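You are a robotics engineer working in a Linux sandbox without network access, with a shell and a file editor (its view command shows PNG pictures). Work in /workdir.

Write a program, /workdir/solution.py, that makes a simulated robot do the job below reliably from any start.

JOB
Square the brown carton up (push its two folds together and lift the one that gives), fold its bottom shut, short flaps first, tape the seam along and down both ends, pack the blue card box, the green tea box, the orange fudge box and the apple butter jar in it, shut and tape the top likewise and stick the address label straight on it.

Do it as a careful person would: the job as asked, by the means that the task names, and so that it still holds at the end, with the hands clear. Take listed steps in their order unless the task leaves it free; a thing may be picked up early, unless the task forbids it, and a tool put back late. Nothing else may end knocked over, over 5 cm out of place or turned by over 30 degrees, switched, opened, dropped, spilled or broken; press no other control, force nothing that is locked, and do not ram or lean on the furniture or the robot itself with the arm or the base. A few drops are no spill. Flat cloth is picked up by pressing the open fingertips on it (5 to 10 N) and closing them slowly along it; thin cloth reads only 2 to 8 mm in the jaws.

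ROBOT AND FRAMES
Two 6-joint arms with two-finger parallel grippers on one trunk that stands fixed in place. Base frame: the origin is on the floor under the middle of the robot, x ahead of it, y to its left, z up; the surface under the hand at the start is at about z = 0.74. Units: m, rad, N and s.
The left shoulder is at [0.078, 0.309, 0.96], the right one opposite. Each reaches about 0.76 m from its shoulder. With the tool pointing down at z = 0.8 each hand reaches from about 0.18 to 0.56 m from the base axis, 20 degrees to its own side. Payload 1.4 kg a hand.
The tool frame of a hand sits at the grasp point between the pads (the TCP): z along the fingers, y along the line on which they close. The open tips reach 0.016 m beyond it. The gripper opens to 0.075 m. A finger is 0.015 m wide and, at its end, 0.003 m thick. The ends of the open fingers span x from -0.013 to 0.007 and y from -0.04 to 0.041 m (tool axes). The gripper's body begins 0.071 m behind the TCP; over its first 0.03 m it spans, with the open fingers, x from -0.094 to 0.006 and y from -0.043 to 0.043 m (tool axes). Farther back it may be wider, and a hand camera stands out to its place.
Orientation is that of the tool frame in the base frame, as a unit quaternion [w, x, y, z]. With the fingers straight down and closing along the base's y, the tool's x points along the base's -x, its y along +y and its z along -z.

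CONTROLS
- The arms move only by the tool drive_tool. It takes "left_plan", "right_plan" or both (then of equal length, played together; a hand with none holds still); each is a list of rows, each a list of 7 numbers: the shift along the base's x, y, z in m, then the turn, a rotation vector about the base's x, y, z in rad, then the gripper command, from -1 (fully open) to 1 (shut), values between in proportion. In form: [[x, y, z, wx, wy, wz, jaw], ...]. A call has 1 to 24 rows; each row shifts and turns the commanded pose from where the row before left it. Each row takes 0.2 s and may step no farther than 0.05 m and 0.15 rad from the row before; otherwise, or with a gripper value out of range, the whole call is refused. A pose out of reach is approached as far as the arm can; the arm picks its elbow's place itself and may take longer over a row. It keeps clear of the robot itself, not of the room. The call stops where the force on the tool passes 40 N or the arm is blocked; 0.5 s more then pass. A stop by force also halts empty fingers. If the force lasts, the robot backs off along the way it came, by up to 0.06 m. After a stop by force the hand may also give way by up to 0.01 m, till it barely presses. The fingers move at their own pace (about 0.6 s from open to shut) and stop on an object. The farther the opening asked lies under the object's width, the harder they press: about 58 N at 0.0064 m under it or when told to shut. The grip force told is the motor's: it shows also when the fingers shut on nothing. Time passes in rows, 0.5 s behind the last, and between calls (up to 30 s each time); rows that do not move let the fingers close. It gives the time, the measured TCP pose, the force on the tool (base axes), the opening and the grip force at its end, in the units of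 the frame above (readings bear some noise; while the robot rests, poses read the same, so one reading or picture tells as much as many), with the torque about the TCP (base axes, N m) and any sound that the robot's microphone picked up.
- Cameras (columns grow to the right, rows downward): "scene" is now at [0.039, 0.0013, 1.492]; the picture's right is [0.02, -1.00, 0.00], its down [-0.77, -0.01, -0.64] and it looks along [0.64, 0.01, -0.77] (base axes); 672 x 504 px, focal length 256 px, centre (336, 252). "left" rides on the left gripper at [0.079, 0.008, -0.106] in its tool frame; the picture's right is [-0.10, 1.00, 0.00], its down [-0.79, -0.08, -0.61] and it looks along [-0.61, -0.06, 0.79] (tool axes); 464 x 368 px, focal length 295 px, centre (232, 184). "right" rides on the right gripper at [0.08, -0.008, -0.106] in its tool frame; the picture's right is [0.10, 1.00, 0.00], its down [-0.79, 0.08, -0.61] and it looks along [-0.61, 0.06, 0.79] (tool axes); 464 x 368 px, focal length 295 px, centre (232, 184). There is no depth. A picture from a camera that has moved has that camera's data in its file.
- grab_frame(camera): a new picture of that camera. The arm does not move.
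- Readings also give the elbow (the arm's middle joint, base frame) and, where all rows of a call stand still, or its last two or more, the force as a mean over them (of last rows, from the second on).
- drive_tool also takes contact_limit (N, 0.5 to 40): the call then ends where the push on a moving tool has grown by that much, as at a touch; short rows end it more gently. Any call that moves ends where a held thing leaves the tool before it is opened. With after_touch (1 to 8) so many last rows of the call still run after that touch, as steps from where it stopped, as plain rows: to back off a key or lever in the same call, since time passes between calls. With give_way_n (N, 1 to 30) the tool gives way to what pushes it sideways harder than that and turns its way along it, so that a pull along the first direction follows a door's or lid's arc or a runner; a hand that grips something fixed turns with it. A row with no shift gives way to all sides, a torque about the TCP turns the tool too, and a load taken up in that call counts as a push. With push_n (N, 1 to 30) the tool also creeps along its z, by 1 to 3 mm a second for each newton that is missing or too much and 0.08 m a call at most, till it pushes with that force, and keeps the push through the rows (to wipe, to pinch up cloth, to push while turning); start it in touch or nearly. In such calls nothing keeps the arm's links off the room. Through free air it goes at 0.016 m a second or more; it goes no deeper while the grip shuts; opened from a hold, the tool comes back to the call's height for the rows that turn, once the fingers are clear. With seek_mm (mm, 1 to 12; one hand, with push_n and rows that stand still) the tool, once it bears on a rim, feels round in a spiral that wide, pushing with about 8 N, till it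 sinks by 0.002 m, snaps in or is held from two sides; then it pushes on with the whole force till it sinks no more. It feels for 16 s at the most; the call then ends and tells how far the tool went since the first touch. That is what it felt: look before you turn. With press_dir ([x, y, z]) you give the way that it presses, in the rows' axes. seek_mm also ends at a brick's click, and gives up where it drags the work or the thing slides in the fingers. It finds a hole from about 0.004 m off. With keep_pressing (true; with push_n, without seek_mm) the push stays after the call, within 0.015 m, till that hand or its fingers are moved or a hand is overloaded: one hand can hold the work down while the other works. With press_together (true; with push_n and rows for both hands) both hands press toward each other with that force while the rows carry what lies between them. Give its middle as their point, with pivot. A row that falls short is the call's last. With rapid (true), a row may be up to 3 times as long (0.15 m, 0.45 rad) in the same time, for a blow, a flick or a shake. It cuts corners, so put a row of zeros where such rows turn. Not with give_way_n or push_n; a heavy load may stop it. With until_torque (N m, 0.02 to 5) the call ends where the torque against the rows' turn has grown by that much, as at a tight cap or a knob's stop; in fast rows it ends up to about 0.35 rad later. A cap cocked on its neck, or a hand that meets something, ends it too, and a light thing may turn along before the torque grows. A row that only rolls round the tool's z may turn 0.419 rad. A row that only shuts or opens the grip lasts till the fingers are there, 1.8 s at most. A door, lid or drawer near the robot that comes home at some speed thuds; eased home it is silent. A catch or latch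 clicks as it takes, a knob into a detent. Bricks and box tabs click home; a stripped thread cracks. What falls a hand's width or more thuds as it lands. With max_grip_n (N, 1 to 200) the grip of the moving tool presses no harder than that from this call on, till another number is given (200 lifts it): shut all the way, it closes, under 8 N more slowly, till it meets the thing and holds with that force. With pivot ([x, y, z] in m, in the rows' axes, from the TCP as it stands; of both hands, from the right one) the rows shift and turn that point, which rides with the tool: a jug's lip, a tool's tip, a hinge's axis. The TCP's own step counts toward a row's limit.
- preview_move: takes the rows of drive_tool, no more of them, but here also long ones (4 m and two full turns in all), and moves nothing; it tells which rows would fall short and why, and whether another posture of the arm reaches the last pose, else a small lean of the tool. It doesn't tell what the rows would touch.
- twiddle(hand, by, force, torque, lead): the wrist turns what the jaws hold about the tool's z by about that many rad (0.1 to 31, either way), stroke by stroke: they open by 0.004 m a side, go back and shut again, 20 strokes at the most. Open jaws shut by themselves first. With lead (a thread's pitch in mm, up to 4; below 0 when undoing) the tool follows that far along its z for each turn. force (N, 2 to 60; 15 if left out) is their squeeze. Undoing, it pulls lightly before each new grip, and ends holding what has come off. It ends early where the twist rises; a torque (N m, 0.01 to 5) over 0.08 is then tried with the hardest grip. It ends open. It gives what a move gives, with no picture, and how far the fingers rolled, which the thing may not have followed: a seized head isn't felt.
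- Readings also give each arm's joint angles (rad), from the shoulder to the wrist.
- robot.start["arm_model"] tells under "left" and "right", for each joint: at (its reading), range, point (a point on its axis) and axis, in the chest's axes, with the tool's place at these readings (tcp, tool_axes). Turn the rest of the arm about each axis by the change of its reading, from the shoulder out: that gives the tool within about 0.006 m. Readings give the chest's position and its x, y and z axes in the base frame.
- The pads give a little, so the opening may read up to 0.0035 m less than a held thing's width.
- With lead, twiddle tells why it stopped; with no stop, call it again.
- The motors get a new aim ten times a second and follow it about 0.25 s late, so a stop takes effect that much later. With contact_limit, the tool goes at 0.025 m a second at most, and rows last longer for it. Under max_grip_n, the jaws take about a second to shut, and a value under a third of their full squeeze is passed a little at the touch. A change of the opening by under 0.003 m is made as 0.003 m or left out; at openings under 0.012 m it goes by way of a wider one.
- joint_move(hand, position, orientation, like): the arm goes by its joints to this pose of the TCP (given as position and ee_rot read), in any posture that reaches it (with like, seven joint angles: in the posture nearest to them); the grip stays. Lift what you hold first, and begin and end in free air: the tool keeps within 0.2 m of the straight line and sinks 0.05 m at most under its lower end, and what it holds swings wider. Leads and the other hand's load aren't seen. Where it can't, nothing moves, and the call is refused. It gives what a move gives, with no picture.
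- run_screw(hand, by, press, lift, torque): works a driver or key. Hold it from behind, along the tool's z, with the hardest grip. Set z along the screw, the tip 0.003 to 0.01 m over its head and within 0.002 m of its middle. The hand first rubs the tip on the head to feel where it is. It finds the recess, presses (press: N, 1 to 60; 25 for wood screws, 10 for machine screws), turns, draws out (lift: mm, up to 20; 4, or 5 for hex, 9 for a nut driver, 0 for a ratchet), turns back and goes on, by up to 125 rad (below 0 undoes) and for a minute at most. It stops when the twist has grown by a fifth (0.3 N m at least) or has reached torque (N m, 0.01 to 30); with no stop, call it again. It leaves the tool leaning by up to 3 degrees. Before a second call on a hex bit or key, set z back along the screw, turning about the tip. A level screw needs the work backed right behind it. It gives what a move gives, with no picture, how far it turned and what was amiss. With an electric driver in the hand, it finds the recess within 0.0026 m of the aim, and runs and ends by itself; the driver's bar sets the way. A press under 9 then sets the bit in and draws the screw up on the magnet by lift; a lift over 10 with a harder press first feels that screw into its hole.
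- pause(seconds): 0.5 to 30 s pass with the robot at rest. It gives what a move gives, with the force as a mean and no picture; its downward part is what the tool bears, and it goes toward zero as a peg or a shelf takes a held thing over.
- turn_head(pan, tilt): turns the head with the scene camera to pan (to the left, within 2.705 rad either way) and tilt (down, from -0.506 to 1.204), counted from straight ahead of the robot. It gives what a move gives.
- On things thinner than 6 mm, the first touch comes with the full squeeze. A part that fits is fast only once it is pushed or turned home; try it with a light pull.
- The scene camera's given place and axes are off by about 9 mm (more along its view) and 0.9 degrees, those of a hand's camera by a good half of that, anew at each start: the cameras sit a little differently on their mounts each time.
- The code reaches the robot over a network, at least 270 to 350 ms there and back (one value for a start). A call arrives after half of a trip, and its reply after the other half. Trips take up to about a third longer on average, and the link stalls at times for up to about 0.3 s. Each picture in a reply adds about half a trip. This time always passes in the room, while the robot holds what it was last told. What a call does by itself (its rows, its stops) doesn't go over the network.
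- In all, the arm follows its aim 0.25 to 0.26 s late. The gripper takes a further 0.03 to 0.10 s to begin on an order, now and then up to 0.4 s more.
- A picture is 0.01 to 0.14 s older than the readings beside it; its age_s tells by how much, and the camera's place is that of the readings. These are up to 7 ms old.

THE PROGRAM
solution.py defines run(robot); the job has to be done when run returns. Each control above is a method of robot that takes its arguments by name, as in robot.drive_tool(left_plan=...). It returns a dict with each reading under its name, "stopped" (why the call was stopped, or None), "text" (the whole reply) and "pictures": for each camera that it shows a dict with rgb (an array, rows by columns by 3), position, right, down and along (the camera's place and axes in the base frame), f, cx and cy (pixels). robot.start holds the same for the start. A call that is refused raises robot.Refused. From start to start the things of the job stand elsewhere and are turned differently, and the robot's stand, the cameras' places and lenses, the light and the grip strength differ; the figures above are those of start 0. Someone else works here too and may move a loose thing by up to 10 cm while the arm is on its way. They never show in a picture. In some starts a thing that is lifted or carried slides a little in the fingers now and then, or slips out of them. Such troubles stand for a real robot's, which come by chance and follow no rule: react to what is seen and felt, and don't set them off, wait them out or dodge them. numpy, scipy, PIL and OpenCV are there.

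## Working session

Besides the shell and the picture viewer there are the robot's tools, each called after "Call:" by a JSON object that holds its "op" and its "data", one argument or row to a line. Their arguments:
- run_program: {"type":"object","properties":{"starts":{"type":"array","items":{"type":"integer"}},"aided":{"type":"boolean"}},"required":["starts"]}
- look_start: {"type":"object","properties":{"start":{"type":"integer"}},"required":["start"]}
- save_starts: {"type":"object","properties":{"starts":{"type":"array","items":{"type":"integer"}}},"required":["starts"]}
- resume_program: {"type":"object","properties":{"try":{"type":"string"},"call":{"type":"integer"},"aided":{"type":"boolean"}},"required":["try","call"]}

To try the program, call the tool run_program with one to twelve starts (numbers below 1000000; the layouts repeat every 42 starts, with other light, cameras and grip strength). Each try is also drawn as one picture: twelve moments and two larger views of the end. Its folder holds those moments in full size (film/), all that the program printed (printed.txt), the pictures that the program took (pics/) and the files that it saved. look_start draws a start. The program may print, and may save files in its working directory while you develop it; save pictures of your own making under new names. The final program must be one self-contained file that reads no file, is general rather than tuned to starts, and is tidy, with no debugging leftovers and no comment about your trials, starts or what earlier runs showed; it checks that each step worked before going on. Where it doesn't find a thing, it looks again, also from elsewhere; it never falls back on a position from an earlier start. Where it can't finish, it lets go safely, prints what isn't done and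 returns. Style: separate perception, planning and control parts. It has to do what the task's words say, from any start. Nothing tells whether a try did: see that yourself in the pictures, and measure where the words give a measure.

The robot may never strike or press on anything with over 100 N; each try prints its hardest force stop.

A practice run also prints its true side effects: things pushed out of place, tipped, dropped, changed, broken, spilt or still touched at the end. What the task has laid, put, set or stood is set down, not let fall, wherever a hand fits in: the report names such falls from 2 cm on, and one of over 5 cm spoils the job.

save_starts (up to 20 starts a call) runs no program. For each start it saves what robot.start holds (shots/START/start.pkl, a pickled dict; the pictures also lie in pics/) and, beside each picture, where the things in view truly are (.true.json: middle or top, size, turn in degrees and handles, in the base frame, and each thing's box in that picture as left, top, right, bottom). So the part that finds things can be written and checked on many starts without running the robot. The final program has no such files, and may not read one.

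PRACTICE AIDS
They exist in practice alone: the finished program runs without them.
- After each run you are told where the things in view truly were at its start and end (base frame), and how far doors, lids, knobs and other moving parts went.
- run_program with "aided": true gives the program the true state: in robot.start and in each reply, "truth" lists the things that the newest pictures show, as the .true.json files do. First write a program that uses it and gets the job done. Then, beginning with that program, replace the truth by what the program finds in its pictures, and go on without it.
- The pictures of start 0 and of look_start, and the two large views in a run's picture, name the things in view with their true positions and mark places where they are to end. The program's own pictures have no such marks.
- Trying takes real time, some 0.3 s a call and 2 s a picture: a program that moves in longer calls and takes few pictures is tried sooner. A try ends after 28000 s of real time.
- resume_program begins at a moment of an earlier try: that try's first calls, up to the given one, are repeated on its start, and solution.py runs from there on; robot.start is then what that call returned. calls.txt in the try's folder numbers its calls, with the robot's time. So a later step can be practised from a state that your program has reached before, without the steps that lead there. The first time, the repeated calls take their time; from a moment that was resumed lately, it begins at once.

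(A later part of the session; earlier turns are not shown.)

View /workdir/runs/114_start311/film.png

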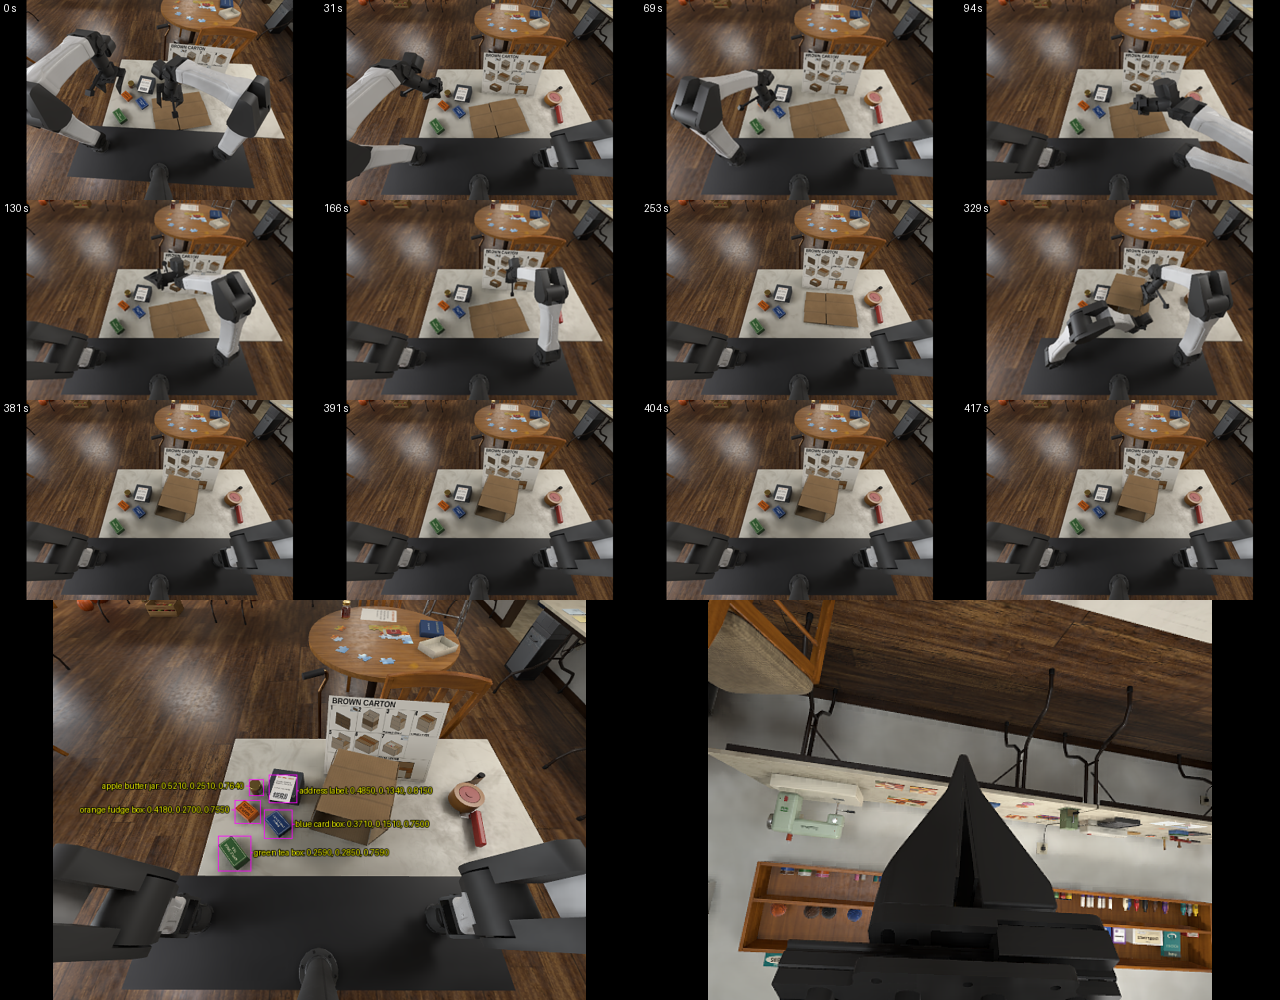

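View /workdir/runs/114_start302/film.png

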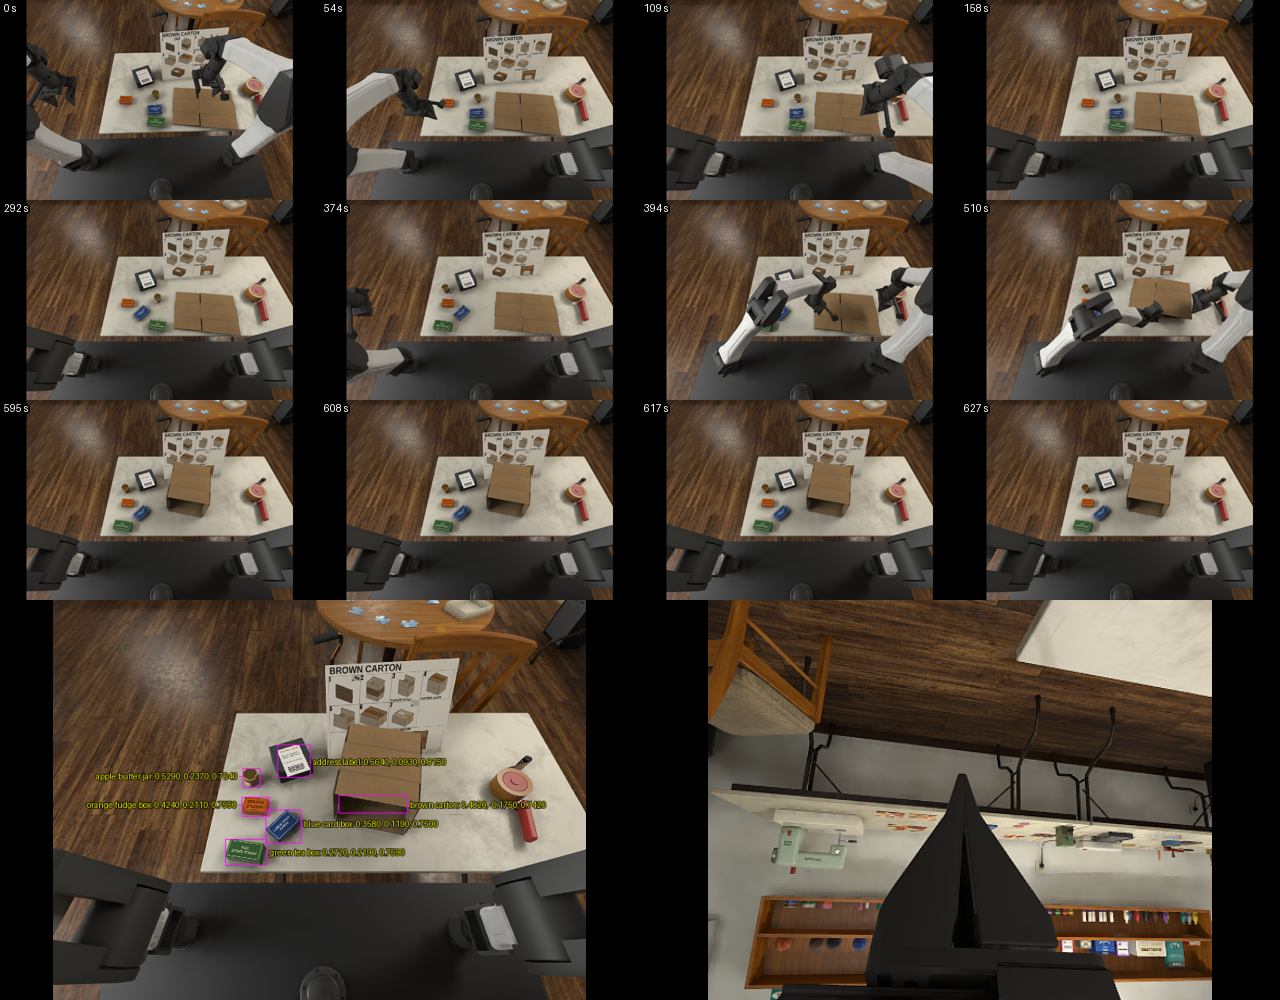

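```bash
cd /workdir && cat e_job.py | cut -c1-260; cat t_sq.py | head -30; cat t_obj.py; cat t_call.py; grep -n "def plan_ends" -A48 src/60_scripts.py
```

```text
import builtins
def print(*a,**k):
    s=' '.join(map(str,a)); open('log.txt','a').write(s+'\n')
    if PEEK or FINE or s[0] not in ' #': builtins.print(*(['@%d'%ROBOT.n] if s[0] not in ' #' else []),s[:700])
class DevEye(Eye):
    def thing(s,thing,view=None):
        try: seen=Eye.thing(s,thing,view)
        except Setback: seen=None
        t=true_thing(ROBOT.truth,thing)
        if t and (seen is None or seen.apart(t)>.006 or abs(wrapped(seen.yaw-t.yaw,180))>4 and not isinstance(t,(Jar,FallenJar))): print(' ~',thing.name[:5],diff(seen,t))
        if seen is None and not(ORACLE and t): raise Setback('not seen')
        return t if ORACLE and t else seen
    def carton(s,shapes,view=None,**free):
        try: seen=Eye.carton(s,shapes,view,**free)
        except Setback: seen=None
        t,e=true_carton(ROBOT.truth,replace(shapes[0],shear=seen.shear) if seen and free else shapes[0])
        if t: print(' C',brief(t),'res%.0f'%(e*1000) if e>.004 else '','~',diff(seen,t),'s%.0f'%seen.shear if seen and free else '')
        if seen is None and not(ORACLE and t): raise Setback('not seen')
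        if ORACLE and t:
            like=seen if seen and seen.standing==t.standing else shapes[0]
            s.scene.carton=replace(like,x=t.x,y=t.y,yaw=t.yaw,standing=t.standing,shear=t.shear if free else like.shear)
        return s.scene.carton
    def confirm(s,thing,arm=None):
        try: off=Eye.confirm(s,thing,arm); moved=False
        except Setback: moved=True
        t,e=true_carton(ROBOT.truth,thing) if isinstance(thing,Carton) else (true_thing(ROBOT.truth,thing),0)
        if moved or t and t.apart(thing)>.006: print(' c',ROBOT.n,thing.name[:6],'MOVED' if moved else '',diff(t,thing),'res%.0f'%(e*1000) if e>.004 else '')
        if (moved if not(ORACLE and t) else t.apart(thing)>.014): raise Setback('moved')
        if arm: print(' h',ROBOT.n,thing.name[:6],arm.name[0],'%.0f'%(off@s.driver.pose(arm).axes[:,1]*1000),'x%.0f'%(off@s.driver.pose(arm).axes[:,0]*1000))
        return off
    def gun_grasp(s,before):
        g=Eye.gun_grasp(s,before); print(' grasp',(g.origin-GUN_GRASP.origin)[0]*1000//1,np.degrees(turn_between(GUN_GRASP.axes,g.axes)[1])//1); return g
def peek(d,tag,arms):
    ROBOT.grab_frame(camera='scene'); S=ROBOT.job.scene; t,e=true_carton(ROBOT.truth,S.carton); W=S.carton.frame.axes
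    o=' '.join(a.name[0]+str(np.int32(np.round(W.T@d.error(a)*1000))).replace(' ',',').replace(',,',',').replace(',,',',').replace('[,','[') for a in arms)
    print('  ',ROBOT.n,tag,o,(brief(t) if e<.012 else TILT) if t else '','res%.0f'%(e*1000) if t and .012>e>.004 else '',*extra(d),*[f'{k}x{n}' for k,n in d.heard.items() if k]); 
def extra(d):
    T=ROBOT.truth; S=ROBOT.job.scene; rim=S.carton.rim
    if d.load[RIGHT] and 'red tape gun' in T and d.key[RIGHT].spot[0]>.1:
        t=T['red tape gun']; G=d.pose(RIGHT).axes@GUN_GRASP.axes.T; v=V(*t['centre'])-t['handles'][0]; a=G@V(.0935,.017,0); G=turn_of(np.cross(a,v)/length(a)/length(v))@G
        c=true_carton(T,S.carton)[0]; rim=c.rim if c else rim; p=rim.local(V(*t['centre'])+G@V(.1405,-.0495,0))
        yield 'roller %d,%d,%d'%tuple(p*1000)+' off %d,%d,%d'%tuple(1000*rim.axes.T@(rim.place(p)-d.where(RIGHT,d.key[RIGHT].spot)))
    if ROBOT.note.startswith('pack'):
        t=T.get(ROBOT.note[9:])
        if t: yield 'good %d,%d,%d'%tuple(1000*S.carton.frame.local(V(*t['centre'])))+' y%d t%d'%(wrapped(t['yaw']-S.carton.yaw-90,180),t['tilt'])
    if ROBOT.note.startswith('stick') and 'address label' in T:
        t=T['address label']; yield 'label %d,%d,%d'%tuple(1000*rim.local(V(*t['centre'])))+' y%d t%d'%(wrapped(t['yaw']-S.carton.yaw,180),t['tilt'])
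def on(names): return any(ROBOT.note.startswith(k) for k in names.split(',') if k)
_follow,_command=Driver.follow,Driver.command
def follow(s,*paths,**k):
    import sys
    line=sys._getframe(1); s.inside=True
    try: _follow(s,*paths,**k)
    finally:
        s.inside=False
        if on(PEEK) and line.f_code.co_name!='relax': peek(s,([n for n,v in line.f_locals.items() if v is paths[0]]+['.'])[0],[p.arm for p in paths])
def command(s,paths,**k):
    _command(s,paths,**k)
    if on(FINE) and getattr(s,'inside',0): peek(s,'-',[p.arm for p in paths])
Driver.follow,Driver.command=follow,command
class DevJob(Job):
    def attempt(s,name,step):
        if s.skip and name!=s.skip: return True
        s.skip=None; ROBOT.note=name; s.eye.latest=None; s.driver.reading.pop('pictures',0); s.driver.reading.pop('truth',0); s.driver.reading.pop('arm_model',0)
        ROBOT.checks[name]=(ROBOT.n,dumps((s,[a.errors for a in ARMS])))
        if name==STOP: raise KeyboardInterrupt
        print('#',name,ROBOT.n,'%.0fs'%ROBOT.last['time']); s.TRIES=TRIES
        return Job.attempt(s,name,step)
    def recover(s):
        if TRIES>1: Job.recover(s)
def run(robot):
    global ROBOT
    ROBOT=Dev(robot)
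    if CHECK:
        job,errors=loads(base64.b64decode(CHECK[2])); job.skip=CHECK[0]
        for k,v in vars(DevJob(ROBOT)).items(): job.__dict__.setdefault(k,v)
        for k,v in vars(DevEye(job.driver)).items(): job.eye.__dict__.setdefault(k,v)
        job.driver.heard=Counter(); job.driver.__dict__.setdefault('bracing',None); ROBOT.job=job
        for a,e in zip(ARMS,errors): a.errors=e
        exec(FIX)
    else:
        job=DevJob(ROBOT); job.skip=None; job.eye=DevEye(job.driver)
    ROBOT.job=job
    try: job.run()
    except KeyboardInterrupt: pass
    except Exception: print(traceback.format_exc()[-900:])
    ROBOT.save()
import dv,pickle,sys
from core import *
for run in sys.argv[1:]:
  for st,L in dv.logs(run):
    L=[e for e in L if 'state' in e]; F=None; rows=[]
    for n,name,r,note in pickle.load(open(f'runs/{run}_start{st}/calls.pkl','rb')):
        if not note.startswith('square'): continue
        if name=='grab_frame':
            if rows:
                R=np.array(rows); i=np.argmax(-R[:,8]*(R[:,0]>25)); j=np.argmax(R[:,0]>15)
                print(run,st,'carton %d,%d,%d'%(S['scene'].carton.x*1e3,S['scene'].carton.y*1e3,S['scene'].carton.yaw),'tip %d,%d,%d z%d,%d,%d'%tuple(R[j,1:7]),'max ang %d'%R[:,0].max(),'n',len(R),'Fmax %d at %d'%(R[i,8],R[i,0]),'lift %d'%(R[:,3].max()-R[:,3].min()))
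                rows=[]
            e=[e for e in L if e['n']==n][0]; S=loads(e['state']); F=S['scene'].carton.frame
            for a,x in zip(ARMS,S['errors']): a.errors=x
            continue
        if F is None or name!='drive_tool': continue
        P={a:Frame(*a.chain(dv.joints(r,a))[:2]) for a in ARMS}
        tl=F.local(P[LEFT].place(TIP))*1e3; tr=F.local(P[RIGHT].place(TIP))*1e3; zl=F.axes.T@P[LEFT].axes[:,2]*100
        if tl[2]<14 and tl[0]>-135 and r['left_force'][2]>7 and tr[1]>-275 and tr[2]>3:
            rows.append([np.degrees(np.arctan2(tr[2]+8,-110-tr[1])),*tl,*zl,*(F.axes.T@r['right_force'])])
"""t_obj.py RUN START NAME lo hi : truth of a thing at each logged picture, and the hands per call"""
import core as c, dv, numpy as np, pickle, sys
from core import *
run,s,name,lo,hi=sys.argv[1],int(sys.argv[2]),sys.argv[3],*map(int,sys.argv[4:6]); arms=[a for a in ARMS if len(sys.argv)<7 or a.name[0] in sys.argv[6]]
for st,L in dv.logs(run,s): pass
P={e['n']:e for e in L}
dv.view_of(L[-1])
for k in pickle.load(open(f'runs/{run}_start{s}/calls.pkl','rb')):
    if not lo<=k[0]<=hi: continue
    if k[1]=='grab_frame':
        e=P.get(k[0]); t=[t for n,t in (e['T'].items() if e else []) if n.startswith(name)]
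        print(k[0],'pic',e and e['camera'],*['%d,%d,%d y%d t%d'%(*(V(*t['centre'])*1000),t['yaw'],t['tilt']) for t in t[:1]]); continue
    o=[]
    for a in arms:
        q=dv.joints(k[2],a); F=Frame(*a.chain(q)[:2])
        o+=[a.name[0],'%d,%d,%d'%tuple(F.place(TIP)*1000),'z%d,%d,%d'%tuple(F.axes[:,2]*100),'y%d,%d,%d'%tuple(F.axes[:,1]*100),'g%.1f'%(k[2][a.name+'_finger_gap']*1000),'f%.0f'%k[2].get(a.name+'_finger_force',-1)]
    print(k[0],k[1][:5],*o,k[2].get('heard') or '',(k[2].get('stopped') or '')[:40])
"""t_call.py RUN START lo hi [l|r]: hands per call without log.pkl"""
import core as c, dv, numpy as np, pickle, sys
from core import *
run,s,lo,hi=sys.argv[1],*map(int,sys.argv[2:5]); arms=[a for a in ARMS if len(sys.argv)<6 or a.name[0] in sys.argv[5]]
c.ROBOT=None; c.DevJob=type('DevJob',(Job,),{}); c.DevEye=type('DevEye',(Eye,),{})
ch=pickle.load(open(f'runs/{run}_start{s}/checks.pkl','rb')); job,errors=loads([v for v in ch.values() if v[0]<=lo][-1][1])
for a,e in zip(ARMS,errors): a.errors=e
if job.scene: print({g.name[:4]:(type(g).__name__,g.size,brief(g)) for g in job.scene.goods.values()},brief(job.scene.carton))
for k in pickle.load(open(f'runs/{run}_start{s}/calls.pkl','rb')):
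    if not lo<=k[0]<=hi: continue
    if k[1]=='grab_frame': print(k[0],'pic'); continue
    o=[]
    for a in arms:
        q=dv.joints(k[2],a); F=Frame(*a.chain(q)[:2])
        o+=[a.name[0],'%d,%d,%d'%tuple(F.place(TIP)*1000),'z%d,%d,%d'%tuple(F.axes[:,2]*100),'y%d,%d,%d'%tuple(F.axes[:,1]*100),'g%.1f'%(k[2][a.name+'_finger_gap']*1000),'f%.0f'%k[2].get(a.name+'_finger_force',-1)]
    print(k[0],k[1][:5],*o,k[2].get('heard') or '',(k[2].get('stopped') or '')[:40])
170:def plan_ends(frames, room, rise=0.05):
171-    """Clamp the carton's end walls between the edges of the outer pads and take it through frames."""
172-    plan = Plan()
173-    first, last = (Frame(frames.origin[i], frames.axes[i]) for i in (0, -1))
174-    for arm in ARMS:
175-        inward, lean, askew = choices((35, 28, 42), range(-10, 61, 10), (0, -10, -20))
176-
177-        def phase(frame, out, up=0.0, force=0.0):
178-            return room, Path(arm, vectors(0, arm.side * (Carton.LONG / 2 + 0.0018 + out), up),
179-                              Rz(askew) @ tilted(lean, -arm.side * inward), OPEN,
180-                              vectors(0, -arm.side * force, 0.13 * force),
181-                              (0, arm.side * OPEN / 2, 0.014)).within(frame)
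182-        plan += choose((inward - 35) ** 2 / 100 + (lean / 70) ** 2 - askew / 3,
183-                       phase(first, V(0.03, 0.015, 0, 0), V(rise, 0, 0, 0), V(0, 0, 0, 5)),
184-                       phase(frames, 0, 0, 5),
185-                       phase(last, V(0, 0.015, 0.03), V(0, 0, rise)))
186-        room = room.beside(plan.paths[1])
187-    return plan
188-
189-
190-def plan_shifting(carton, target, room):
191-    """Slide the carton, with its near and short flaps bent in, by its upper near corners."""
192-    frames = carton.toward(target, np.linspace(0, 1, 5))
193-    corners = frames.child(carton.frame.local(carton.rim.at(0.022 - Carton.WIDE / 2, 0, -0.014)))
194-    return plan_ends(corners, room) + sweep(room, frames.place(carton.frame.local(carton.points())[:, None]))
195-
196-
197-def plan_tumble(carton, tube, room):
198-    """Lift the carton by its upper near corners, so that it swings over, and lay it on its far wall."""
199-    angles = np.arange(0, 91, 7.5)
200-    shares = ramp(angles, 5, 45)
201-    half = (Carton.WIDE + Carton.CARD) / 2
202-    lift = np.interp(angles, (0, 15, 40, 50, 85, 90), (0, 0.01, 0.01, -0.003, -0.003, 0))
203-    pivots = carton.toward(tube, shares).child(
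204-        vectors(half * (1 - shares) - (Carton.WALL / 2 + Carton.FLAP) * shares, 0, lift))
205-    tipped = pivots.child(NIL, Ry(angles))
206-    grips = Frame(tipped.at(0.022 - 2 * half, 0, carton.rim.origin[2] - TABLE_Z - 0.02), pivots.axes)
207-    body = carton.frame.child(V(half, 0, 0)).local(carton.points())
208-    return plan_ends(grips, room) + sweep(room, tipped.place(body[:, None]))
209-
210-
211-def flap_keys(outward, rest, angles, lever, along, clear=0.005, force=1.0):
212-    """Points, in the rim's frame, and pushes of a fingertip behind the flap that rests on the given side."""
213-    short = outward[1] != 0
214-    hinge = outward * (Carton.LONG if short else Carton.WIDE) / 2 - short * 0.004 * UP
215-    angles, lever, along, clear, force = (np.asarray(value, float)[..., None]
216-                                          for value in (angles, lever, along, clear, force))
217-    blade, back = cosd(angles) * UP - sind(angles) * outward, cosd(angles) * outward + sind(angles) * UP
218-    moment = (0.28 + 0.05 * np.radians(angles) if short else 0.41) * ramp(angles - rest, -4, 14 + 0.45 * rest)
```

```bash
cd /workdir && for d in runs/109_* runs/110_* runs/113_*; do echo -n "${d#runs/} "; awk '/^# square/{f=1;s=$5} /^# stand it bottom/{if(f)print " calls",$6-s; f=0} f&&/^ C/{printf "|%s %s %s %s",$2,$3,$4,$6} f&&/^Trying/{printf "|T"}' $d/log.txt; done | cut -c1-200; sed -n 1,125p src/30_things.py
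```

```text
109_start100 |509 -138 -29 s2|445 -154 4 s2|457 -151 1 s94 calls 95
109_start101 |308 -48 12 s2|432 -169 -7 s2|446 -169 -11 s91 calls 94
109_start90 109_start91 |327 -111 19 s2|460 -171 -2 s2|478 -169 -6 s92 calls 96
109_start92 |379 -197 -6 s2|457 -176 -6 s2|470 -175 -9 s91 calls 91
109_start93 |386 -147 -14 s2|445 -176 -0 s2|458 -172 -4 s94 calls 94
109_start94 |470 -270 -0 s2|485 -269 -6 s94 calls 88
109_start95 |370 -120 0 s2|464 -155 -6 s2|478 -154 -9 s91 calls 94
109_start96 |476 -309 -30 s2|453 -179 -2 s2|471 -178 -7 s91 calls 95
109_start97 |413 -292 -6 s2|465 -276 -1 s2|484 -272 -7 s-2|T|484 -272 -7 s2|475 -275 -2 s2|T|475 -275 -2 s2|T|475 -275 -2 s2|T|475 -275 -2 s2|T|475 -275 -2 s2|T|475 -275 -2 s2|T|475 -275 -2 s2|T109_st
109_start99 |421 -168 -3 s2|455 -173 -6 s2|475 -168 -11 s91 calls 107
110_start102 |524 -293 5 s2|481 -179 -6 s2|514 -165 -18 s-5|T|514 -165 -18 s2|488 -172 -6 s2|509 -173 -10 s90 calls 190
110_start103 |449 -170 3 s2|463 -167 0 s95 calls 70
110_start104 |459 -167 -17 s2|452 -172 -1 s2|466 -168 -5 s92 calls 91
110_start105 |404 -132 -17 s2|467 -157 -1 s2|485 -153 -5 s92 calls 95
110_start106 |325 -38 -1 s2|451 -148 -2 s2|469 -145 -5 s92 calls 95
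110_start107 |366 -267 -1 s2|471 -201 -2 s2|484 -201 -5 s94 calls 93
110_start108 |420 -170 0 s2|444 -174 -6 s2|461 -172 -10 s92 calls 90
110_start109 |352 -74 2 s2|432 -129 -6 s2|448 -128 -10 s91 calls 92
110_start110 |442 -248 11 s2|488 -200 0 s2|500 -199 -3 s94 calls 92
110_start111 |380 -141 -25 s2|447 -172 -2 s2|458 -169 -3 s93 calls 94
110_start112 |402 -72 6 s2|450 -152 5 s2|462 -148 2 s94 calls 91
110_start132 |421 -266 -8 s2|432 -266 -11 s95 calls 70
113_start113 |288 -114 6 s2|459 -176 -3 s2|473 -177 -6 s93 calls 95
113_start114 |370 -70 0 s2|456 -172 0 s2|473 -171 -6 s92 calls 94
113_start115 |384 -83 -19 s2|449 -151 -2 s2|T|481 -156 -8 s2|454 -152 -1 s2|473 -152 -3 s93 calls 185
113_start116 |402 -181 24 s2|456 -160 -1 s2|469 -160 -4 s92 calls 95
113_start117 |355 -166 3 s2|441 -157 0 s2|456 -155 -2 s93 calls 95
113_start118 |401 -118 16 s2|458 -169 -2 s2|470 -169 -5 s92 calls 92
113_start119 |370 -70 -0 s2|457 -152 5 s2|468 -150 2 s95 calls 94
113_start120 |315 -185 18 s2|423 -174 -1 s2|438 -172 -4 s93 calls 94
113_start121 |354 -213 20 s2|447 -159 -1 s2|459 -159 -5 s92 calls 94
113_start122 |501 -151 -13 s2|446 -153 5 s2|461 -148 2 s93 calls 93
113_start123 |420 -120 0 s2|464 -152 0 s2|476 -152 -1 s93 calls 90
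113_start174 |421 -266 -8 s2|T|474 -208 -25 s14|437 -277 -9 s14|458 -278 -16 s1|T|458 -278 -16 s2|431 -271 -9 s2|449 -272 -15 s94 calls 318
# ======================================================================================
# Things
# ======================================================================================

def disc(radius, *heights):
    angles = np.arange(0, 360, 22.5)
    return np.vstack([vectors(radius * cosd(angles), radius * sind(angles), z) for z in heights])


@dataclass(frozen=True)
class Thing:
    """Something that stands on the table: boxes give its bulk, hulls its outline in a picture."""
    x: float
    y: float
    yaw: float

    @property
    def frame(self):
        return Frame.level(self.x, self.y, self.yaw)

    def boxes(self):
        raise NotImplementedError

    def hulls(self):
        return [box.corners() for box in self.boxes()]

    def holes(self):
        return []

    def points(self, spacing=0.04):
        return np.vstack([box.points(spacing) for box in self.boxes()])

    def apart(self, other):
        return np.hypot(self.x - other.x, self.y - other.y)

    def is_near(self, other, distance, angle):
        return self.apart(other) < distance and abs(self.yaw - other.yaw) < angle

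    def moved_to(self, other):
        return replace(self, x=other.x, y=other.y, yaw=other.yaw)

    def toward(self, other, shares):
        """Frames on the way to the place of another."""
        return Frame.level(self.x + (other.x - self.x) * shares, self.y + (other.y - self.y) * shares,
                           self.yaw + (other.yaw - self.yaw) * shares)


@dataclass(frozen=True)
class Table(Thing):
    """Its frame lies in the middle of the near edge."""
    DEPTH, WIDTH = 0.65, 1.2

    def boxes(self):
        return [self.frame.box((0, -self.WIDTH / 2, -0.03), (self.DEPTH, self.WIDTH / 2, 0))]

    def hulls(self):
        return [self.boxes()[0].corners()[1::2]]

    def inset(self, points):
        """How far points lie within the edges."""
        x, y, _ = np.moveaxis(self.frame.local(points), -1, 0)
        return np.min([x, self.DEPTH - x, self.WIDTH / 2 - np.abs(y)], 0)


@dataclass(frozen=True)
class Leaflet(Thing):
    """A board that leans away from the robot; its frame lies on its foot."""
    WIDTH, HEIGHT, LEAN = 0.42, 0.297, 28

    def boxes(self):
        return [self.frame.child(NIL, Ry(self.LEAN)).box((-0.004, -self.WIDTH / 2, 0),
                                                         (0.05, self.WIDTH / 2, self.HEIGHT))]

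    def hulls(self):
        return [self.frame.child(NIL, Ry(self.LEAN)).box((0, -self.WIDTH / 2, 0),
                                                         (0, self.WIDTH / 2, self.HEIGHT)).corners()]


LABEL = V(0.114, 0.076, 0)


@dataclass(frozen=True)
class Feeder(Thing):
    """The label lies on top and juts out toward the frame's -x."""
    name = 'label feeder'
    HALF, HEIGHT, LABEL_AT = 0.0565, 0.075, -0.026

    def boxes(self):
        return [self.frame.box((-self.HALF, -self.HALF, 0), (self.HALF, self.HALF, self.HEIGHT)), self.label()]

    def label(self):
        return Box(self.frame.at(self.LABEL_AT, 0, self.HEIGHT), self.frame.axes, LABEL / 2)

    def hulls(self):
        return [self.boxes()[0].corners()]

    def holes(self):
        return [self.label().corners()]


@dataclass(frozen=True)
class Label(Thing):
    """The label on the shut carton, with its long side along the frame's y."""

    def boxes(self):
        return [Box(self.frame.at(0, 0, Carton.WALL + Carton.CARD), self.frame.axes, LABEL[[1, 0, 2]] / 2)]


@dataclass(frozen=True)
class Good(Thing):
    """A box that is to be packed; it is taken across its width."""
    name: str
    size: tuple
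    tint: tuple                         # log of red over green and of green over blue
    tolerance: tuple                    # spread in hue and least share of the tint's strength

    SPINS, LEAST_DEPTH = (0, 180), 0    # from which sides, and how far down at least, it can be taken

    @property
    def width(self):
        return self.size[1]

    def boxes(self):
        long, wide, high = self.size
        return [self.frame.box((-long / 2, -wide / 2, 0), (long / 2, wide / 2, high))]
```

```bash
cd /workdir && grep -n "^class Carton" -A100 src/30_things.py; sed -n 100,155p src/10_geometry.py
```

```text
220:class Carton(Thing):
221-    """The carton, lying on a long wall or standing on one end, with its frame on the table.
222-
223-    The lead end faces the robot or is up. Flap angles count inward from straight on; those of the
224-    lead end are, as it stands, the near, right, far and left flap's.
225-    """
226-    standing: bool = False
227-    shear: float = 2.0                  # angle between the walls: 0 flat, 90 square
228-    near: float = 0.0
229-    right: float = 0.0
230-    far: float = 0.0
231-    left: float = 0.0
232-    tail_shut: bool = False
233-
234-    name = 'carton'
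235-    LONG, WIDE, WALL, FLAP, CARD = 0.2234, 0.1634, 0.101, 0.08, 0.0035
236-
237-    @property
238-    def rim(self):
239-        """Frame in the middle of the upper flaps' hinges, as the carton stands."""
240-        return self.frame.child(V(0, 0, self.WALL + (0.002 if self.tail_shut else self.FLAP + 0.001)))
241-
242-    def panels(self):
243-        """The four corners of each wall, then of each lead flap, then of each open tail flap."""
244-        slant = self.WIDE * V(sind(self.shear), -cosd(self.shear), 0)
245-        first = V(0, self.LONG / 2, 0) - (slant / 2 if self.standing else 0)
246-        ring = first + np.array([NIL, V(0, -self.LONG, 0), V(0, -self.LONG, 0) + slant, slant])
247-        start, end = ring, np.roll(ring, -1, 0)
248-        inward = np.cross(UP, end - start) / length(end - start)[:, None]
249-        angles = V(self.near, self.right, self.far, self.left)[:, None]
250-        sunk = V(0, 0.004, 0, 0.004)[:, None] * UP
251-        reach = self.FLAP * (cosd(angles) * UP + sind(angles) * inward)
252-
253-        def strip(low, high):
254-            return np.stack([start + low, end + low, end + high, start + high], 1)
255-        quads = [strip(-self.WALL * UP, NIL), strip(-sunk, reach - sunk)]
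256-        if not self.tail_shut:
257-            quads.append(strip(-self.WALL * UP, sunk - (self.WALL + self.FLAP) * UP))
258-        if self.standing:
259-            return self.rim.place(np.concatenate(quads))
260-        return self.frame.child(V(-self.WALL / 2, 0, self.CARD), Ry(-90)).place(np.concatenate(quads))
261-
262-    def mouth(self):
263-        """The outer corners of the lead flaps."""
264-        return self.panels()[4:8, 2:].reshape(-1, 3)
265-
266-    def hulls(self):
267-        panels = self.panels()
268-        return [*panels, panels[:4, 0] if self.tail_shut else panels[8:, 2]]
269-
270-    def boxes(self):
271-        boxes = []
272-        for a, b, _, d in self.panels():
273-            u, v = (b - a) / length(b - a), (d - a) / length(d - a)
274-            boxes.append(Box((b + d) / 2, np.c_[u, v, np.cross(u, v)],
275-                             V(length(b - a), length(d - a), self.CARD) / 2))
276-        return boxes
277-
278-
279-@dataclass
280-class Scene:
281-    """What is known to be where."""
282-    table: Table
283-    leaflet: Leaflet
284-    brown_print: np.ndarray             # points of the leaflet that could be taken for the carton
285-    feeder: Feeder = None
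286-    gun: Gun = None
287-    carton: Carton = None
288-    goods: dict = field(default_factory=dict)
289-
290-    def things(self, *without):
291-        things = [self.leaflet, self.feeder, self.gun, self.carton, *self.goods.values()]
292-        return [thing for thing in things if thing and not any(thing is out for out in without)]
293-
294-    def room(self, *without):
295-        return Room([box for thing in self.things(*without) for box in thing.boxes()], self.table.boxes())
296-
297-

@dataclass
class Frame:
    """An origin and three axes, or a stack of them."""
    origin: np.ndarray
    axes: np.ndarray

    @staticmethod
    def level(x, y, yaw, z=TABLE_Z):
        return Frame(vectors(x, y, z), Rz(yaw))

    def at(self, x, y, z):
        return self.place(vectors(x, y, z))

    def along(self, x, y, z):
        return turned(self.axes, vectors(x, y, z))

    def place(self, points):
        return self.origin + turned(self.axes, points)

    def local(self, points):
        return (points - self.origin) @ self.axes

    def child(self, offset, turn=np.eye(3)):
        return Frame(self.place(offset), self.axes @ turn)

    def box(self, low, high):
        return Box(self.place(np.add(low, high) / 2), self.axes, np.abs(np.subtract(high, low)) / 2)


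BASE = Frame(NIL, np.eye(3))
CORNERS = np.array(list(itertools.product((-1, 1), repeat=3)), float)


@dataclass
class Box(Frame):
    half: np.ndarray

    def corners(self):
        return self.place(CORNERS * self.half)

    def distance(self, points):
        """Signed distance of points from the box."""
        beyond = np.abs(self.local(points)) - self.half
        x, y, z = np.moveaxis(beyond, -1, 0)
        depth = np.maximum(np.maximum(x, y), z)
        outside = np.maximum(beyond, 0)
        return np.sqrt(np.einsum('...i,...i', outside, outside)) + np.minimum(depth, 0)

    def points(self, spacing):
        """A grid that fills the box."""
        lines = [np.linspace(-half, half, int(2 * half / spacing + 1.9)) if half > 0.002 else [0]
                 for half in self.half]
        return self.place(np.array(list(itertools.product(*lines)), float))
```

```bash
cd /workdir && python - <<'E'
from ed import *
sub('50','''def cheapest(options''','''def sliding(room, thing, frames):
    """The plan of sliding a thing through frames. At either end it may be close to something."""
    points = frames.place(thing.frame.local(thing.points())[:, None])
    space = room.space(points).min(0)
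    if space.min() < min(space[0], space[-1], 0.01) - 0.002:
        raise Setback(f'there is no room to slide the {thing.name}')
    return Plan(moved=[points])


def cheapest(options''')
sub('60','''    points = frames.place(flat.frame.local(flat.points())[:, None])
    space = room.space(points).min(0)
    if space.min() < min(space[0], space[-1], 0.01) - 0.002:
        raise Setback('there is no room to slide the carton')
''','''    slide = sliding(room, flat, frames)
''')
sub('60','''        plan = Plan(moved=[points])
        for arm in arms:''','''        plan = slide
        for arm in arms:''')
between('60','def plan_shifting(','def plan_tumble(','''def plan_shifting(carton, target, room):
    """Slide the opened carton by the tops of its end walls. If it stands, its near and short flaps are bent in."""
    frames = carton.toward(target, np.linspace(0, 1, 5))
    if carton.standing:
        middle = carton.frame.local(carton.rim.at(0.022 - Carton.WIDE / 2, 0, -0.014))
    else:
        middle = (Carton.WIDE - 0.012) * V(0, -cosd(carton.shear), sind(carton.shear))
    return sliding(room, carton, frames) + plan_ends(frames.child(middle), room)


''')
E
cat ed.py; grep -n "def plan_shifting" -A16 src/60_scripts.py; grep -n "plan_turning" src/*.py; grep -n "def plan_turning" -A10 src/65_places.py; grep -n "def find_carton" -A32 src/40_perception.py
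```

```text
def sub(f,a,b,n=1):
    f='/workdir/'+f if '/' in f or f.endswith('.py') else __import__('glob').glob('/workdir/src/%s_*.py'%f)[0]
    s=open(f).read(); assert s.count(a)>=1,(f,a); assert n!=1 or s.count(a)==1,('many',f,a); open(f,'w').write(s.replace(a,b))
def between(f,a,b,new):
    """replace from the start of a up to (not including) b"""
    f='/workdir/'+f if '/' in f or f.endswith('.py') else __import__('glob').glob('/workdir/src/%s_*.py'%f)[0]
    s=open(f).read(); assert s.count(a)==1,(f,a,s.count(a)); i=s.index(a); j=s.index(b,i+1) if b else len(s); open(f,'w').write(s[:i]+new+s[j:])
187:def plan_shifting(carton, target, room):
188-    """Slide the opened carton by the tops of its end walls. If it stands, its near and short flaps are bent in."""
189-    frames = carton.toward(target, np.linspace(0, 1, 5))
190-    if carton.standing:
191-        middle = carton.frame.local(carton.rim.at(0.022 - Carton.WIDE / 2, 0, -0.014))
192-    else:
193-        middle = (Carton.WIDE - 0.012) * V(0, -cosd(carton.shear), sind(carton.shear))
194-    return sliding(room, carton, frames) + plan_ends(frames.child(middle), room)
195-
196-
197-def plan_tumble(carton, tube, room):
198-    """Lift the carton by its upper near corners, so that it swings over, and lay it on its far wall."""
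199-    angles = np.arange(0, 91, 7.5)
200-    shares = ramp(angles, 5, 45)
201-    half = (Carton.WIDE + Carton.CARD) / 2
202-    lift = np.interp(angles, (0, 15, 40, 50, 85, 90), (0, 0.01, 0.01, -0.003, -0.003, 0))
203-    pivots = carton.toward(tube, shares).child(
src/65_places.py:49:def plan_turning(carton, upright, table, room):
src/65_places.py:104:    turn = plan_turning(replace(upturned, **SHUT), upright, table, room)[1]
src/80_job.py:392:        target, _ = plan_turning(carton, self.places.upright, self.scene.table, self.room(carton))
49:def plan_turning(carton, upright, table, room):
50-    """A place to lay the half shut carton from which it can be stood upright, and both moves."""
51-    def turning(tube):
52-        resting(table, tube.frame.at(-0.131, V(-0.112, 0.112), 0), 0.008)
53-        return plan_tumble(carton, tube, room) + plan_raising(tube, upright, room)
54-    lying = Carton(0.46, -0.13, 10, shear=90, tail_shut=True)
55-    return cheapest(around(lying, XS, YS, (-10, 0, 10, 20), (0.08, 0.08, 30)), turning, 15)
56-
57-
58-@dataclass
59-class Places:
293:def find_carton(view, scene, shapes, free):
294-    """The best fit in any of the shapes. An open box lies or stands in one outline; lying, it is dark in front."""
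295-    def merit(fit):
296-        carton, score = fit
297-        if carton and carton.tail_shut and not carton.standing:
298-            opening, whole = view.mask([carton.mouth()]), view.mask(carton.hulls())
299-            score *= 1.32 - 0.4 * view.light[opening].mean() / view.light[whole].mean()
300-        return score
301-    evidence = carton_evidence(view, scene)
302-    return max((fit_carton(view, evidence, shape, free) for shape in shapes), key=merit)[0]
303-
304-
305-def find_again(view, scene, thing):
306-    """A thing as it fits best near where it was, unless what can be seen of that place speaks against it."""
307-    evidence = carton_evidence(view, scene) if isinstance(thing, Carton) else thing_evidence(view, scene, thing)
308-    glare = view.tone.max(2) > 1.15
309-    fit = Fit(view, np.where(glare, np.maximum(evidence, 0), evidence), [thing])
310-    area = cv2.countNonZero(fit.outline(thing)) / fit.zoom ** 2
311-    return fit.refine([thing], PLACE, stiffness=0.004 * area, rounds=3) if fit.quality(thing)[0] > -0.15 else None
312-
313-
314-def find_held_gun(view, before, gun):
315-    """How the gun sits in the hand, from what has changed since a view without it."""
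316-    change = ramp(length(view.tint - before.tint) + 0.6 * np.abs(view.light - before.light), 0.15, 0.4)
317-    fit = Fit(view, np.where(before.hidden, 0, 2 * change - 1), [gun])
318-    gun = fit.refine([gun], dict(slid=0.005, tipped=3), stiffness=3)
319-    return gun if fit.quality(gun)[0] > 0.2 else None
320-
321-
322-def is_shut(view, carton):
323-    """Whether the far flap is down: else the dark inside shows beyond the near one."""
324-    halves = [carton.rim.box((x - 0.03, -0.1, 0), (x + 0.03, 0.1, 0)) for x in (-0.04, 0.04)]
325-    near, far = (view.light[view.mask([half.corners()]) & ~view.hidden] for half in halves)
```

```bash
cd /workdir && python - <<'E'
from ed import *
between('65','def plan_turning(','@dataclass','''def plan_laying(bring, carton, lying, place, table, room):
    """Where, near a place to lie, the carton is best brought for standing it up at another, and both moves."""
    def laying(tube):
        resting(table, tube.frame.at(-0.131, V(-0.112, 0.112), 0), 0.008)
        return plan_raising(tube, place, room) + bring(carton, tube, room)
    return cheapest(around(lying, XS, YS, (-10, 0, 10, 20), (0.08, 0.08, 30)), laying, 15)


def plan_turning(carton, upright, table, room):
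    """Where to lay the half shut carton on its way to standing upright, and both moves."""
    return plan_laying(plan_tumble, carton, Carton(0.46, -0.13, 10, shear=90, tail_shut=True), upright, table, room)


''')
sub('80',"""            if flat.shear > 40:
                break
            if flat.is_near""","""            if flat.is_near""")
sub('80',"""        flat = self.place_flat(self.look_opened() if self.scene.carton.shear > 2 else self.look())
        if flat.shear > self.SQUARE:
            return
""","""        flat = self.look_opened() if self.scene.carton.shear > 2 else self.look()
        if flat.shear > self.SQUARE:
            return
        if flat.shear < 40:
            flat = self.place_flat(flat)
        elif not is_feasible(plan_squaring, flat, self.room(flat)):
            flat = self.shift(self.places.flat)
""")
sub('80',"""        driver, tube = self.driver, self.look()
        target, (enter""","""        driver, tube = self.driver, self.look()
        if not is_feasible(plan_standing, tube, place, self.room(tube)):
            tube = self.shift(plan_laying(plan_shifting, tube, tube, place, self.scene.table, self.room(tube))[0])
        target, (enter""")
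sub('80','''    def tumble(self):''','''    def shift(self, place):
        """Slide the opened carton to a place between the hands, and tell where it has got to."""
        carton = self.scene.carton
        self.clamp(plan_shifting(carton, place, self.room(carton)))
        self.scene.carton = carton.moved_to(place)
        return self.look(self.scene.carton, carton)

    def tumble(self):''')
sub('80',"""            self.clamp(plan_shifting(carton, place, room))
            self.scene.carton = carton.moved_to(place)
            self.look()
""","""            self.shift(place)
""")
E
python build.py; cat > t_shf.py <<'E'
import core as c, dv, numpy as np, time, glob
from core import *
for run,x,y,yaw,sh in (('109_start101',.448,-.105,-17,80),('109_start92',.482,-.175,-12,94),('109_start92',.492,-.175,-14,94),('113_start174',.47,-.25,-22,94),('110_start107',.51,-.2,-14,92),('109_start94',.52,-.26,-14,92)):
    job=dv.check(run,'stand it bottom'); sc=job.scene; room=sc.room(sc.carton); tube=replace(sc.carton,x=x,y=y,yaw=yaw,shear=sh); P=job.places
    print(run,'leaflet',brief(sc.leaflet),'space %.0f'%(room.space(tube.points()).min()*1000),'flat',brief(P.flat),is_feasible(plan_standing,tube,P.upturned,room),is_feasible(plan_squaring,tube,room))
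    t0=time.time()
    try:
        t,p=plan_laying(plan_shifting,tube,tube,P.upturned,sc.table,room); print('  lay',brief(t),'%.1f'%p.cost,'%.1fs'%(time.time()-t0),'space %.0f'%(room.space(t.points()).min()*1000))
    except Setback as e: print('  lay',e)
    for s in (45,60,80):
        try: print('  shift',s,'%.1f'%plan_shifting(replace(tube,shear=s),P.flat,room).cost, is_feasible(plan_squaring,replace(P.flat,shear=s),room))
        except Setback as e: print('  shift',s,e)
E
OMP_NUM_THREADS=1 timeout 250 python t_shf.py
```

```text
109_start101 leaflet 595 -229 -5 space 3 flat 425 -170 -5 ly s2 [0 0 0 0] False False
  lay 435 -90 -10 ly s80 [0 0 0 0] 1.4 0.7s space 31
  shift 45 1.2 True
  shift 60 1.4 True
  shift 80 1.8 True
109_start92 leaflet 652 -231 5 space 4 flat 455 -170 -5 ly s2 [0 0 0 0] False False
  lay 465 -190 0 ly s94 [0 0 0 0] 2.9 0.7s space 39
  shift 45 0.3 True
  shift 60 0.3 True
  shift 80 0.2 True
109_start92 leaflet 652 -231 5 space -6 flat 455 -170 -5 ly s2 [0 0 0 0] False False
  lay 465 -210 -10 ly s94 [0 0 0 0] 2.9 0.8s space 26
  shift 45 0.4 True
  shift 60 0.4 True
  shift 80 0.2 True
113_start174 leaflet 630 -250 -10 space 3 flat 419 -270 -7 ly s2 [0 0 0 0] False False
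  lay the place is too near the table's edge
  shift 45 0.7 True
  shift 60 0.7 True
  shift 80 0.6 True
110_start107 leaflet 672 -320 -0 space 6 flat 475 -190 0 ly s2 [0 0 0 0] True False
  lay 495 -210 -10 ly s92 [0 0 0 0] 4.8 0.7s space 26
  shift 45 0.6 True
  shift 60 0.5 True
  shift 80 0.4 True
109_start94 leaflet 722 -371 -0 space 46 flat 469 -269 0 ly s2 [0 0 0 0] True True
  lay 465 -250 -10 ly s92 [0 0 0 0] 2.2 0.7s space 88
  shift 45 1.1 True
  shift 60 1.1 True
  shift 80 0.7 True
```

```bash
cd /workdir && python - <<'E'
from ed import *
between('65','def plan_laying(','@dataclass','''def plan_freeing(tube, place, table, room):
    """Where to slide the lying carton so that it has room to be stood up at a place."""
    def freeing(target):
        resting(table, target.frame.place(LEAD_EDGE), 0)
        return plan_standing(target, place, room)[1] + plan_shifting(tube, target, room)
    options = around(tube, tube.x + np.arange(-0.06, 0.031, 0.015), tube.y + np.arange(-0.04, 0.041, 0.02),
                     (-12, -4, 4), (0.08, 0.08, 30))
    return cheapest(options, freeing, 15)[0]


def plan_turning(carton, upright, table, room):
    """A place to lay the half shut carton from which it can be stood upright, and both moves."""
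    def turning(tube):
        resting(table, tube.frame.place(LEAD_EDGE), 0.008)
        return plan_tumble(carton, tube, room) + plan_raising(tube, upright, room)
    lying = Carton(0.46, -0.13, 10, shear=90, tail_shut=True)
    return cheapest(around(lying, XS, YS, (-10, 0, 10, 20), (0.08, 0.08, 30)), turning, 15)


''')
sub('65',"""far=90.0, left=90.0)
""","""far=90.0, left=90.0)
LEAD_EDGE = vectors(-0.131, V(-0.112, 0.112), 0)                        # the lying carton's near corners
XS, YS = np.arange(0.345, 0.53, 0.015), np.arange(-0.25, -0.02, 0.02)   # where both hands can work on it
""")
sub('65',"""XS, YS = np.arange(0.345, 0.53, 0.015), np.arange(-0.25, -0.02, 0.02)


""","")
sub('80',"plan_laying(plan_shifting, tube, tube, place, self.scene.table, self.room(tube))[0]","plan_freeing(tube, place, self.scene.table, self.room(tube))")
sub('t_shf.py',"t,p=plan_laying(plan_shifting,tube,tube,P.upturned,sc.table,room)","t=plan_freeing(tube,P.upturned,sc.table,room); p=plan_standing(t,P.upturned,room)[1]")
sub('t_shf.py',"(45,60,80)","()")
E
python build.py; OMP_NUM_THREADS=1 timeout 250 python t_shf.py
cat > t_dead.py <<'E'
"""how often each planner dead-ends when the carton is off its place"""
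import core as c, dv, numpy as np, time, glob, sys
from core import *
R=np.random.default_rng(1); tot=Counter(); n=0
D=sorted(glob.glob('runs/11[03]_start*'))+sorted(glob.glob('runs/109_start*'))
for d in D[int(sys.argv[1])::2]:
    out=[]
    def test(step,name,f,N=10):
        try: job=dv.check(d[5:],step)
        except ValueError: return
        sc=job.scene; C=sc.carton; bad=[]
        for _ in range(N):
            dx,dy,dw=R.normal(size=3)*(.01,.012,4)
            sc.carton=replace(C,x=C.x+dx,y=C.y+dy,yaw=C.yaw+dw)
            try: f(job,sc,sc.carton,sc.room(sc.carton))
            except Setback as e: bad.append('%d,%d,%d'%(dx*1e3,dy*1e3,dw)); tot[name,str(e)]+=1
        if bad: out.append((name,bad))
    test('fold the bottom','steadyB',lambda j,s,C,r:plan_steadying(C,C.moved_to(j.places.upturned),r))
    test('fold the bottom','sealB',lambda j,s,C,r:plan_sealing(j.places.upturned.moved_to(C),s.table,s.room(C,s.gun)))
    test('lay it on','turn',lambda j,s,C,r:plan_turning(C,j.places.upright,s.table,r),4)
    test('fold the top','steadyT',lambda j,s,C,r:plan_steadying(C,C.moved_to(j.places.upright),r))
    test('fold the top','stow',lambda j,s,C,r:[plan_stowing(g,C,r) for g in GOODS],5)
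    test('fold the top','sealT',lambda j,s,C,r:plan_sealing(j.places.upright.moved_to(C),s.table,s.room(C,s.gun)))
    test('stick','label',lambda j,s,C,r:plan_labelling(s.feeder,C,s.room(s.feeder,C)))
    print(d[5:],out,flush=True)
print(tot)
E
(OMP_NUM_THREADS=1 timeout 500 python t_dead.py 0 > /tmp/d0.txt 2>&1 &) ; (OMP_NUM_THREADS=1 timeout 500 python t_dead.py 1 > /tmp/d1.txt 2>&1 &) ; sleep 2
cat > e_shift.py <<'E'
exec_src=None
E
cat e_job.py > e_shift.py; cat >> e_shift.py <<'E'
_square=Job.square
def square(s):
    _square(s)
    if getattr(s,'forced',0): return
    s.forced=1; C=s.scene.carton; room=s.room(C)
    for dx in np.arange(0,.04,.002):
        bad=replace(C,x=C.x+dx,y=C.y+.01,yaw=C.yaw-8)
        if room.space(bad.points()).min()<.002: break
    print(' forced',brief(bad)); s.shift(bad)
    if int(ROBOT.start['left_position'][0]*1e4)%2:
        s.shift(s.places.flat); lo=s.look_opened
        def once(): 
            del s.look_opened; c=lo(); s.SQUARE=c.shear+1; return c
        s.look_opened=once; pin=s.pin
        def pin2(*a): del s.pin; s.SQUARE=83; return pin(*a)
        s.pin=pin2; print(' again'); _square(s)
Job.square=square
E
python build.py e_shift.py ORACLE=False TRIES=12 "STOP='lay the tape gun ready'"
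```

```text
109_start101 leaflet 595 -229 -5 space 3 flat 425 -170 -5 ly s2 [0 0 0 0] False False
  lay 433 -85 -12 ly s80 [0 0 0 0] 1.2 4.6s space 31
109_start92 leaflet 652 -231 5 space 4 flat 455 -170 -5 ly s2 [0 0 0 0] False False
  lay 452 -175 -4 ly s94 [0 0 0 0] 2.5 7.1s space 44
109_start92 leaflet 652 -231 5 space -6 flat 455 -170 -5 ly s2 [0 0 0 0] False False
  lay 462 -195 -4 ly s94 [0 0 0 0] 2.5 11.6s space 36
113_start174 leaflet 630 -250 -10 space 3 flat 419 -270 -7 ly s2 [0 0 0 0] False False
  lay 470 -270 -12 ly s94 [0 0 0 0] 8.5 6.1s space 16
110_start107 leaflet 672 -320 -0 space 6 flat 475 -190 0 ly s2 [0 0 0 0] True False
  lay 495 -200 -12 ly s92 [0 0 0 0] 4.4 4.5s space 23
109_start94 leaflet 722 -371 -0 space 46 flat 469 -269 0 ly s2 [0 0 0 0] True True
  lay 505 -260 -4 ly s92 [0 0 0 0] 2.8 1.8s space 77
```

```bash
sleep 120; cat /tmp/d0.txt /tmp/d1.txt | cut -c1-330
```

```text
110_start102 [('sealT', ['-12,7,-3', '-5,-4,2', '-4,3,0', '-8,-3,-3'])]
110_start104 [('sealB', ['4,-4,-8'])]
110_start106 [('sealB', ['-4,23,-6', '11,-12,-9'])]
110_start108 [('sealB', ['17,2,-7', '8,0,-7', '8,-10,-10', '-10,1,-12'])]
110_start110 [('sealB', ['-11,5,4']), ('sealT', ['-12,4,5', '-12,15,0', '-21,-5,2'])]
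110_start112 [('sealT', ['0,9,-10'])]
113_start113 []
113_start115 [('sealB', ['7,8,-7'])]
113_start117 [('sealB', ['14,-6,-6', '2,8,-10', '-6,3,-7', '1,19,-4'])]
113_start119 [('sealB', ['3,13,-3'])]
113_start121 [('sealB', ['21,16,-6'])]
113_start123 []
109_start100 [('sealB', ['2,12,-7'])]
109_start90 []
109_start92 []
109_start94 [('sealT', ['3,-13,-9', '11,5,-7'])]
109_start96 []
109_start98 [('sealB', ['-4,14,-7']), ('sealT', ['-9,3,-7', '-6,10,-9'])]
Counter({('sealB', 'the left hand has no room for the move'): 16, ('sealT', "the place is too near the table's edge"): 7, ('sealT', 'the left hand has no room for the move'): 5, ('sealB', "the place is too near the table's edge"): 1})
110_start103 [('sealT', ['15,-18,-9'])]
110_start105 [('sealB', ['4,-4,-8'])]
110_start107 [('sealB', ['-2,-2,-6', '-4,23,-6', '11,-12,-9'])]
110_start109 [('steadyB', ['18,14,3']), ('sealB', ['17,2,-7', '8,0,-7', '8,-10,-10', '-10,1,-12'])]
110_start111 []
110_start132 [('steadyB', ['-7,26,1']), ('sealB', ['7,-16,0', '0,4,2', '-14,0,3'])]
113_start114 [('sealB', ['0,9,-10'])]
113_start116 [('sealB', ['11,30,-7'])]
113_start118 [('sealB', ['-1,8,-6'])]
113_start120 [('steadyB', ['28,16,-4']), ('sealT', ['-10,-16,10', '-22,5,-3'])]
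113_start122 []
113_start174 []
109_start101 [('sealT', ['29,-1,3'])]
109_start91 []
109_start93 [('sealB', ['26,10,-9', '14,8,-4'])]
109_start95 [('sealB', ['10,1,-4', '3,-13,-6'])]
109_start97 []
109_start99 [('sealB', ['-13,-2,-7'])]
Counter({('sealB', 'the left hand has no room for the move'): 19, ('steadyB', 'there is no room to move the thing'): 3, ('sealT', 'the right hand has no room for the move'): 2, ('sealT', 'the left hand has no room for the move'): 1, ('sealT', 'there is no room to move the thing'): 1})
```

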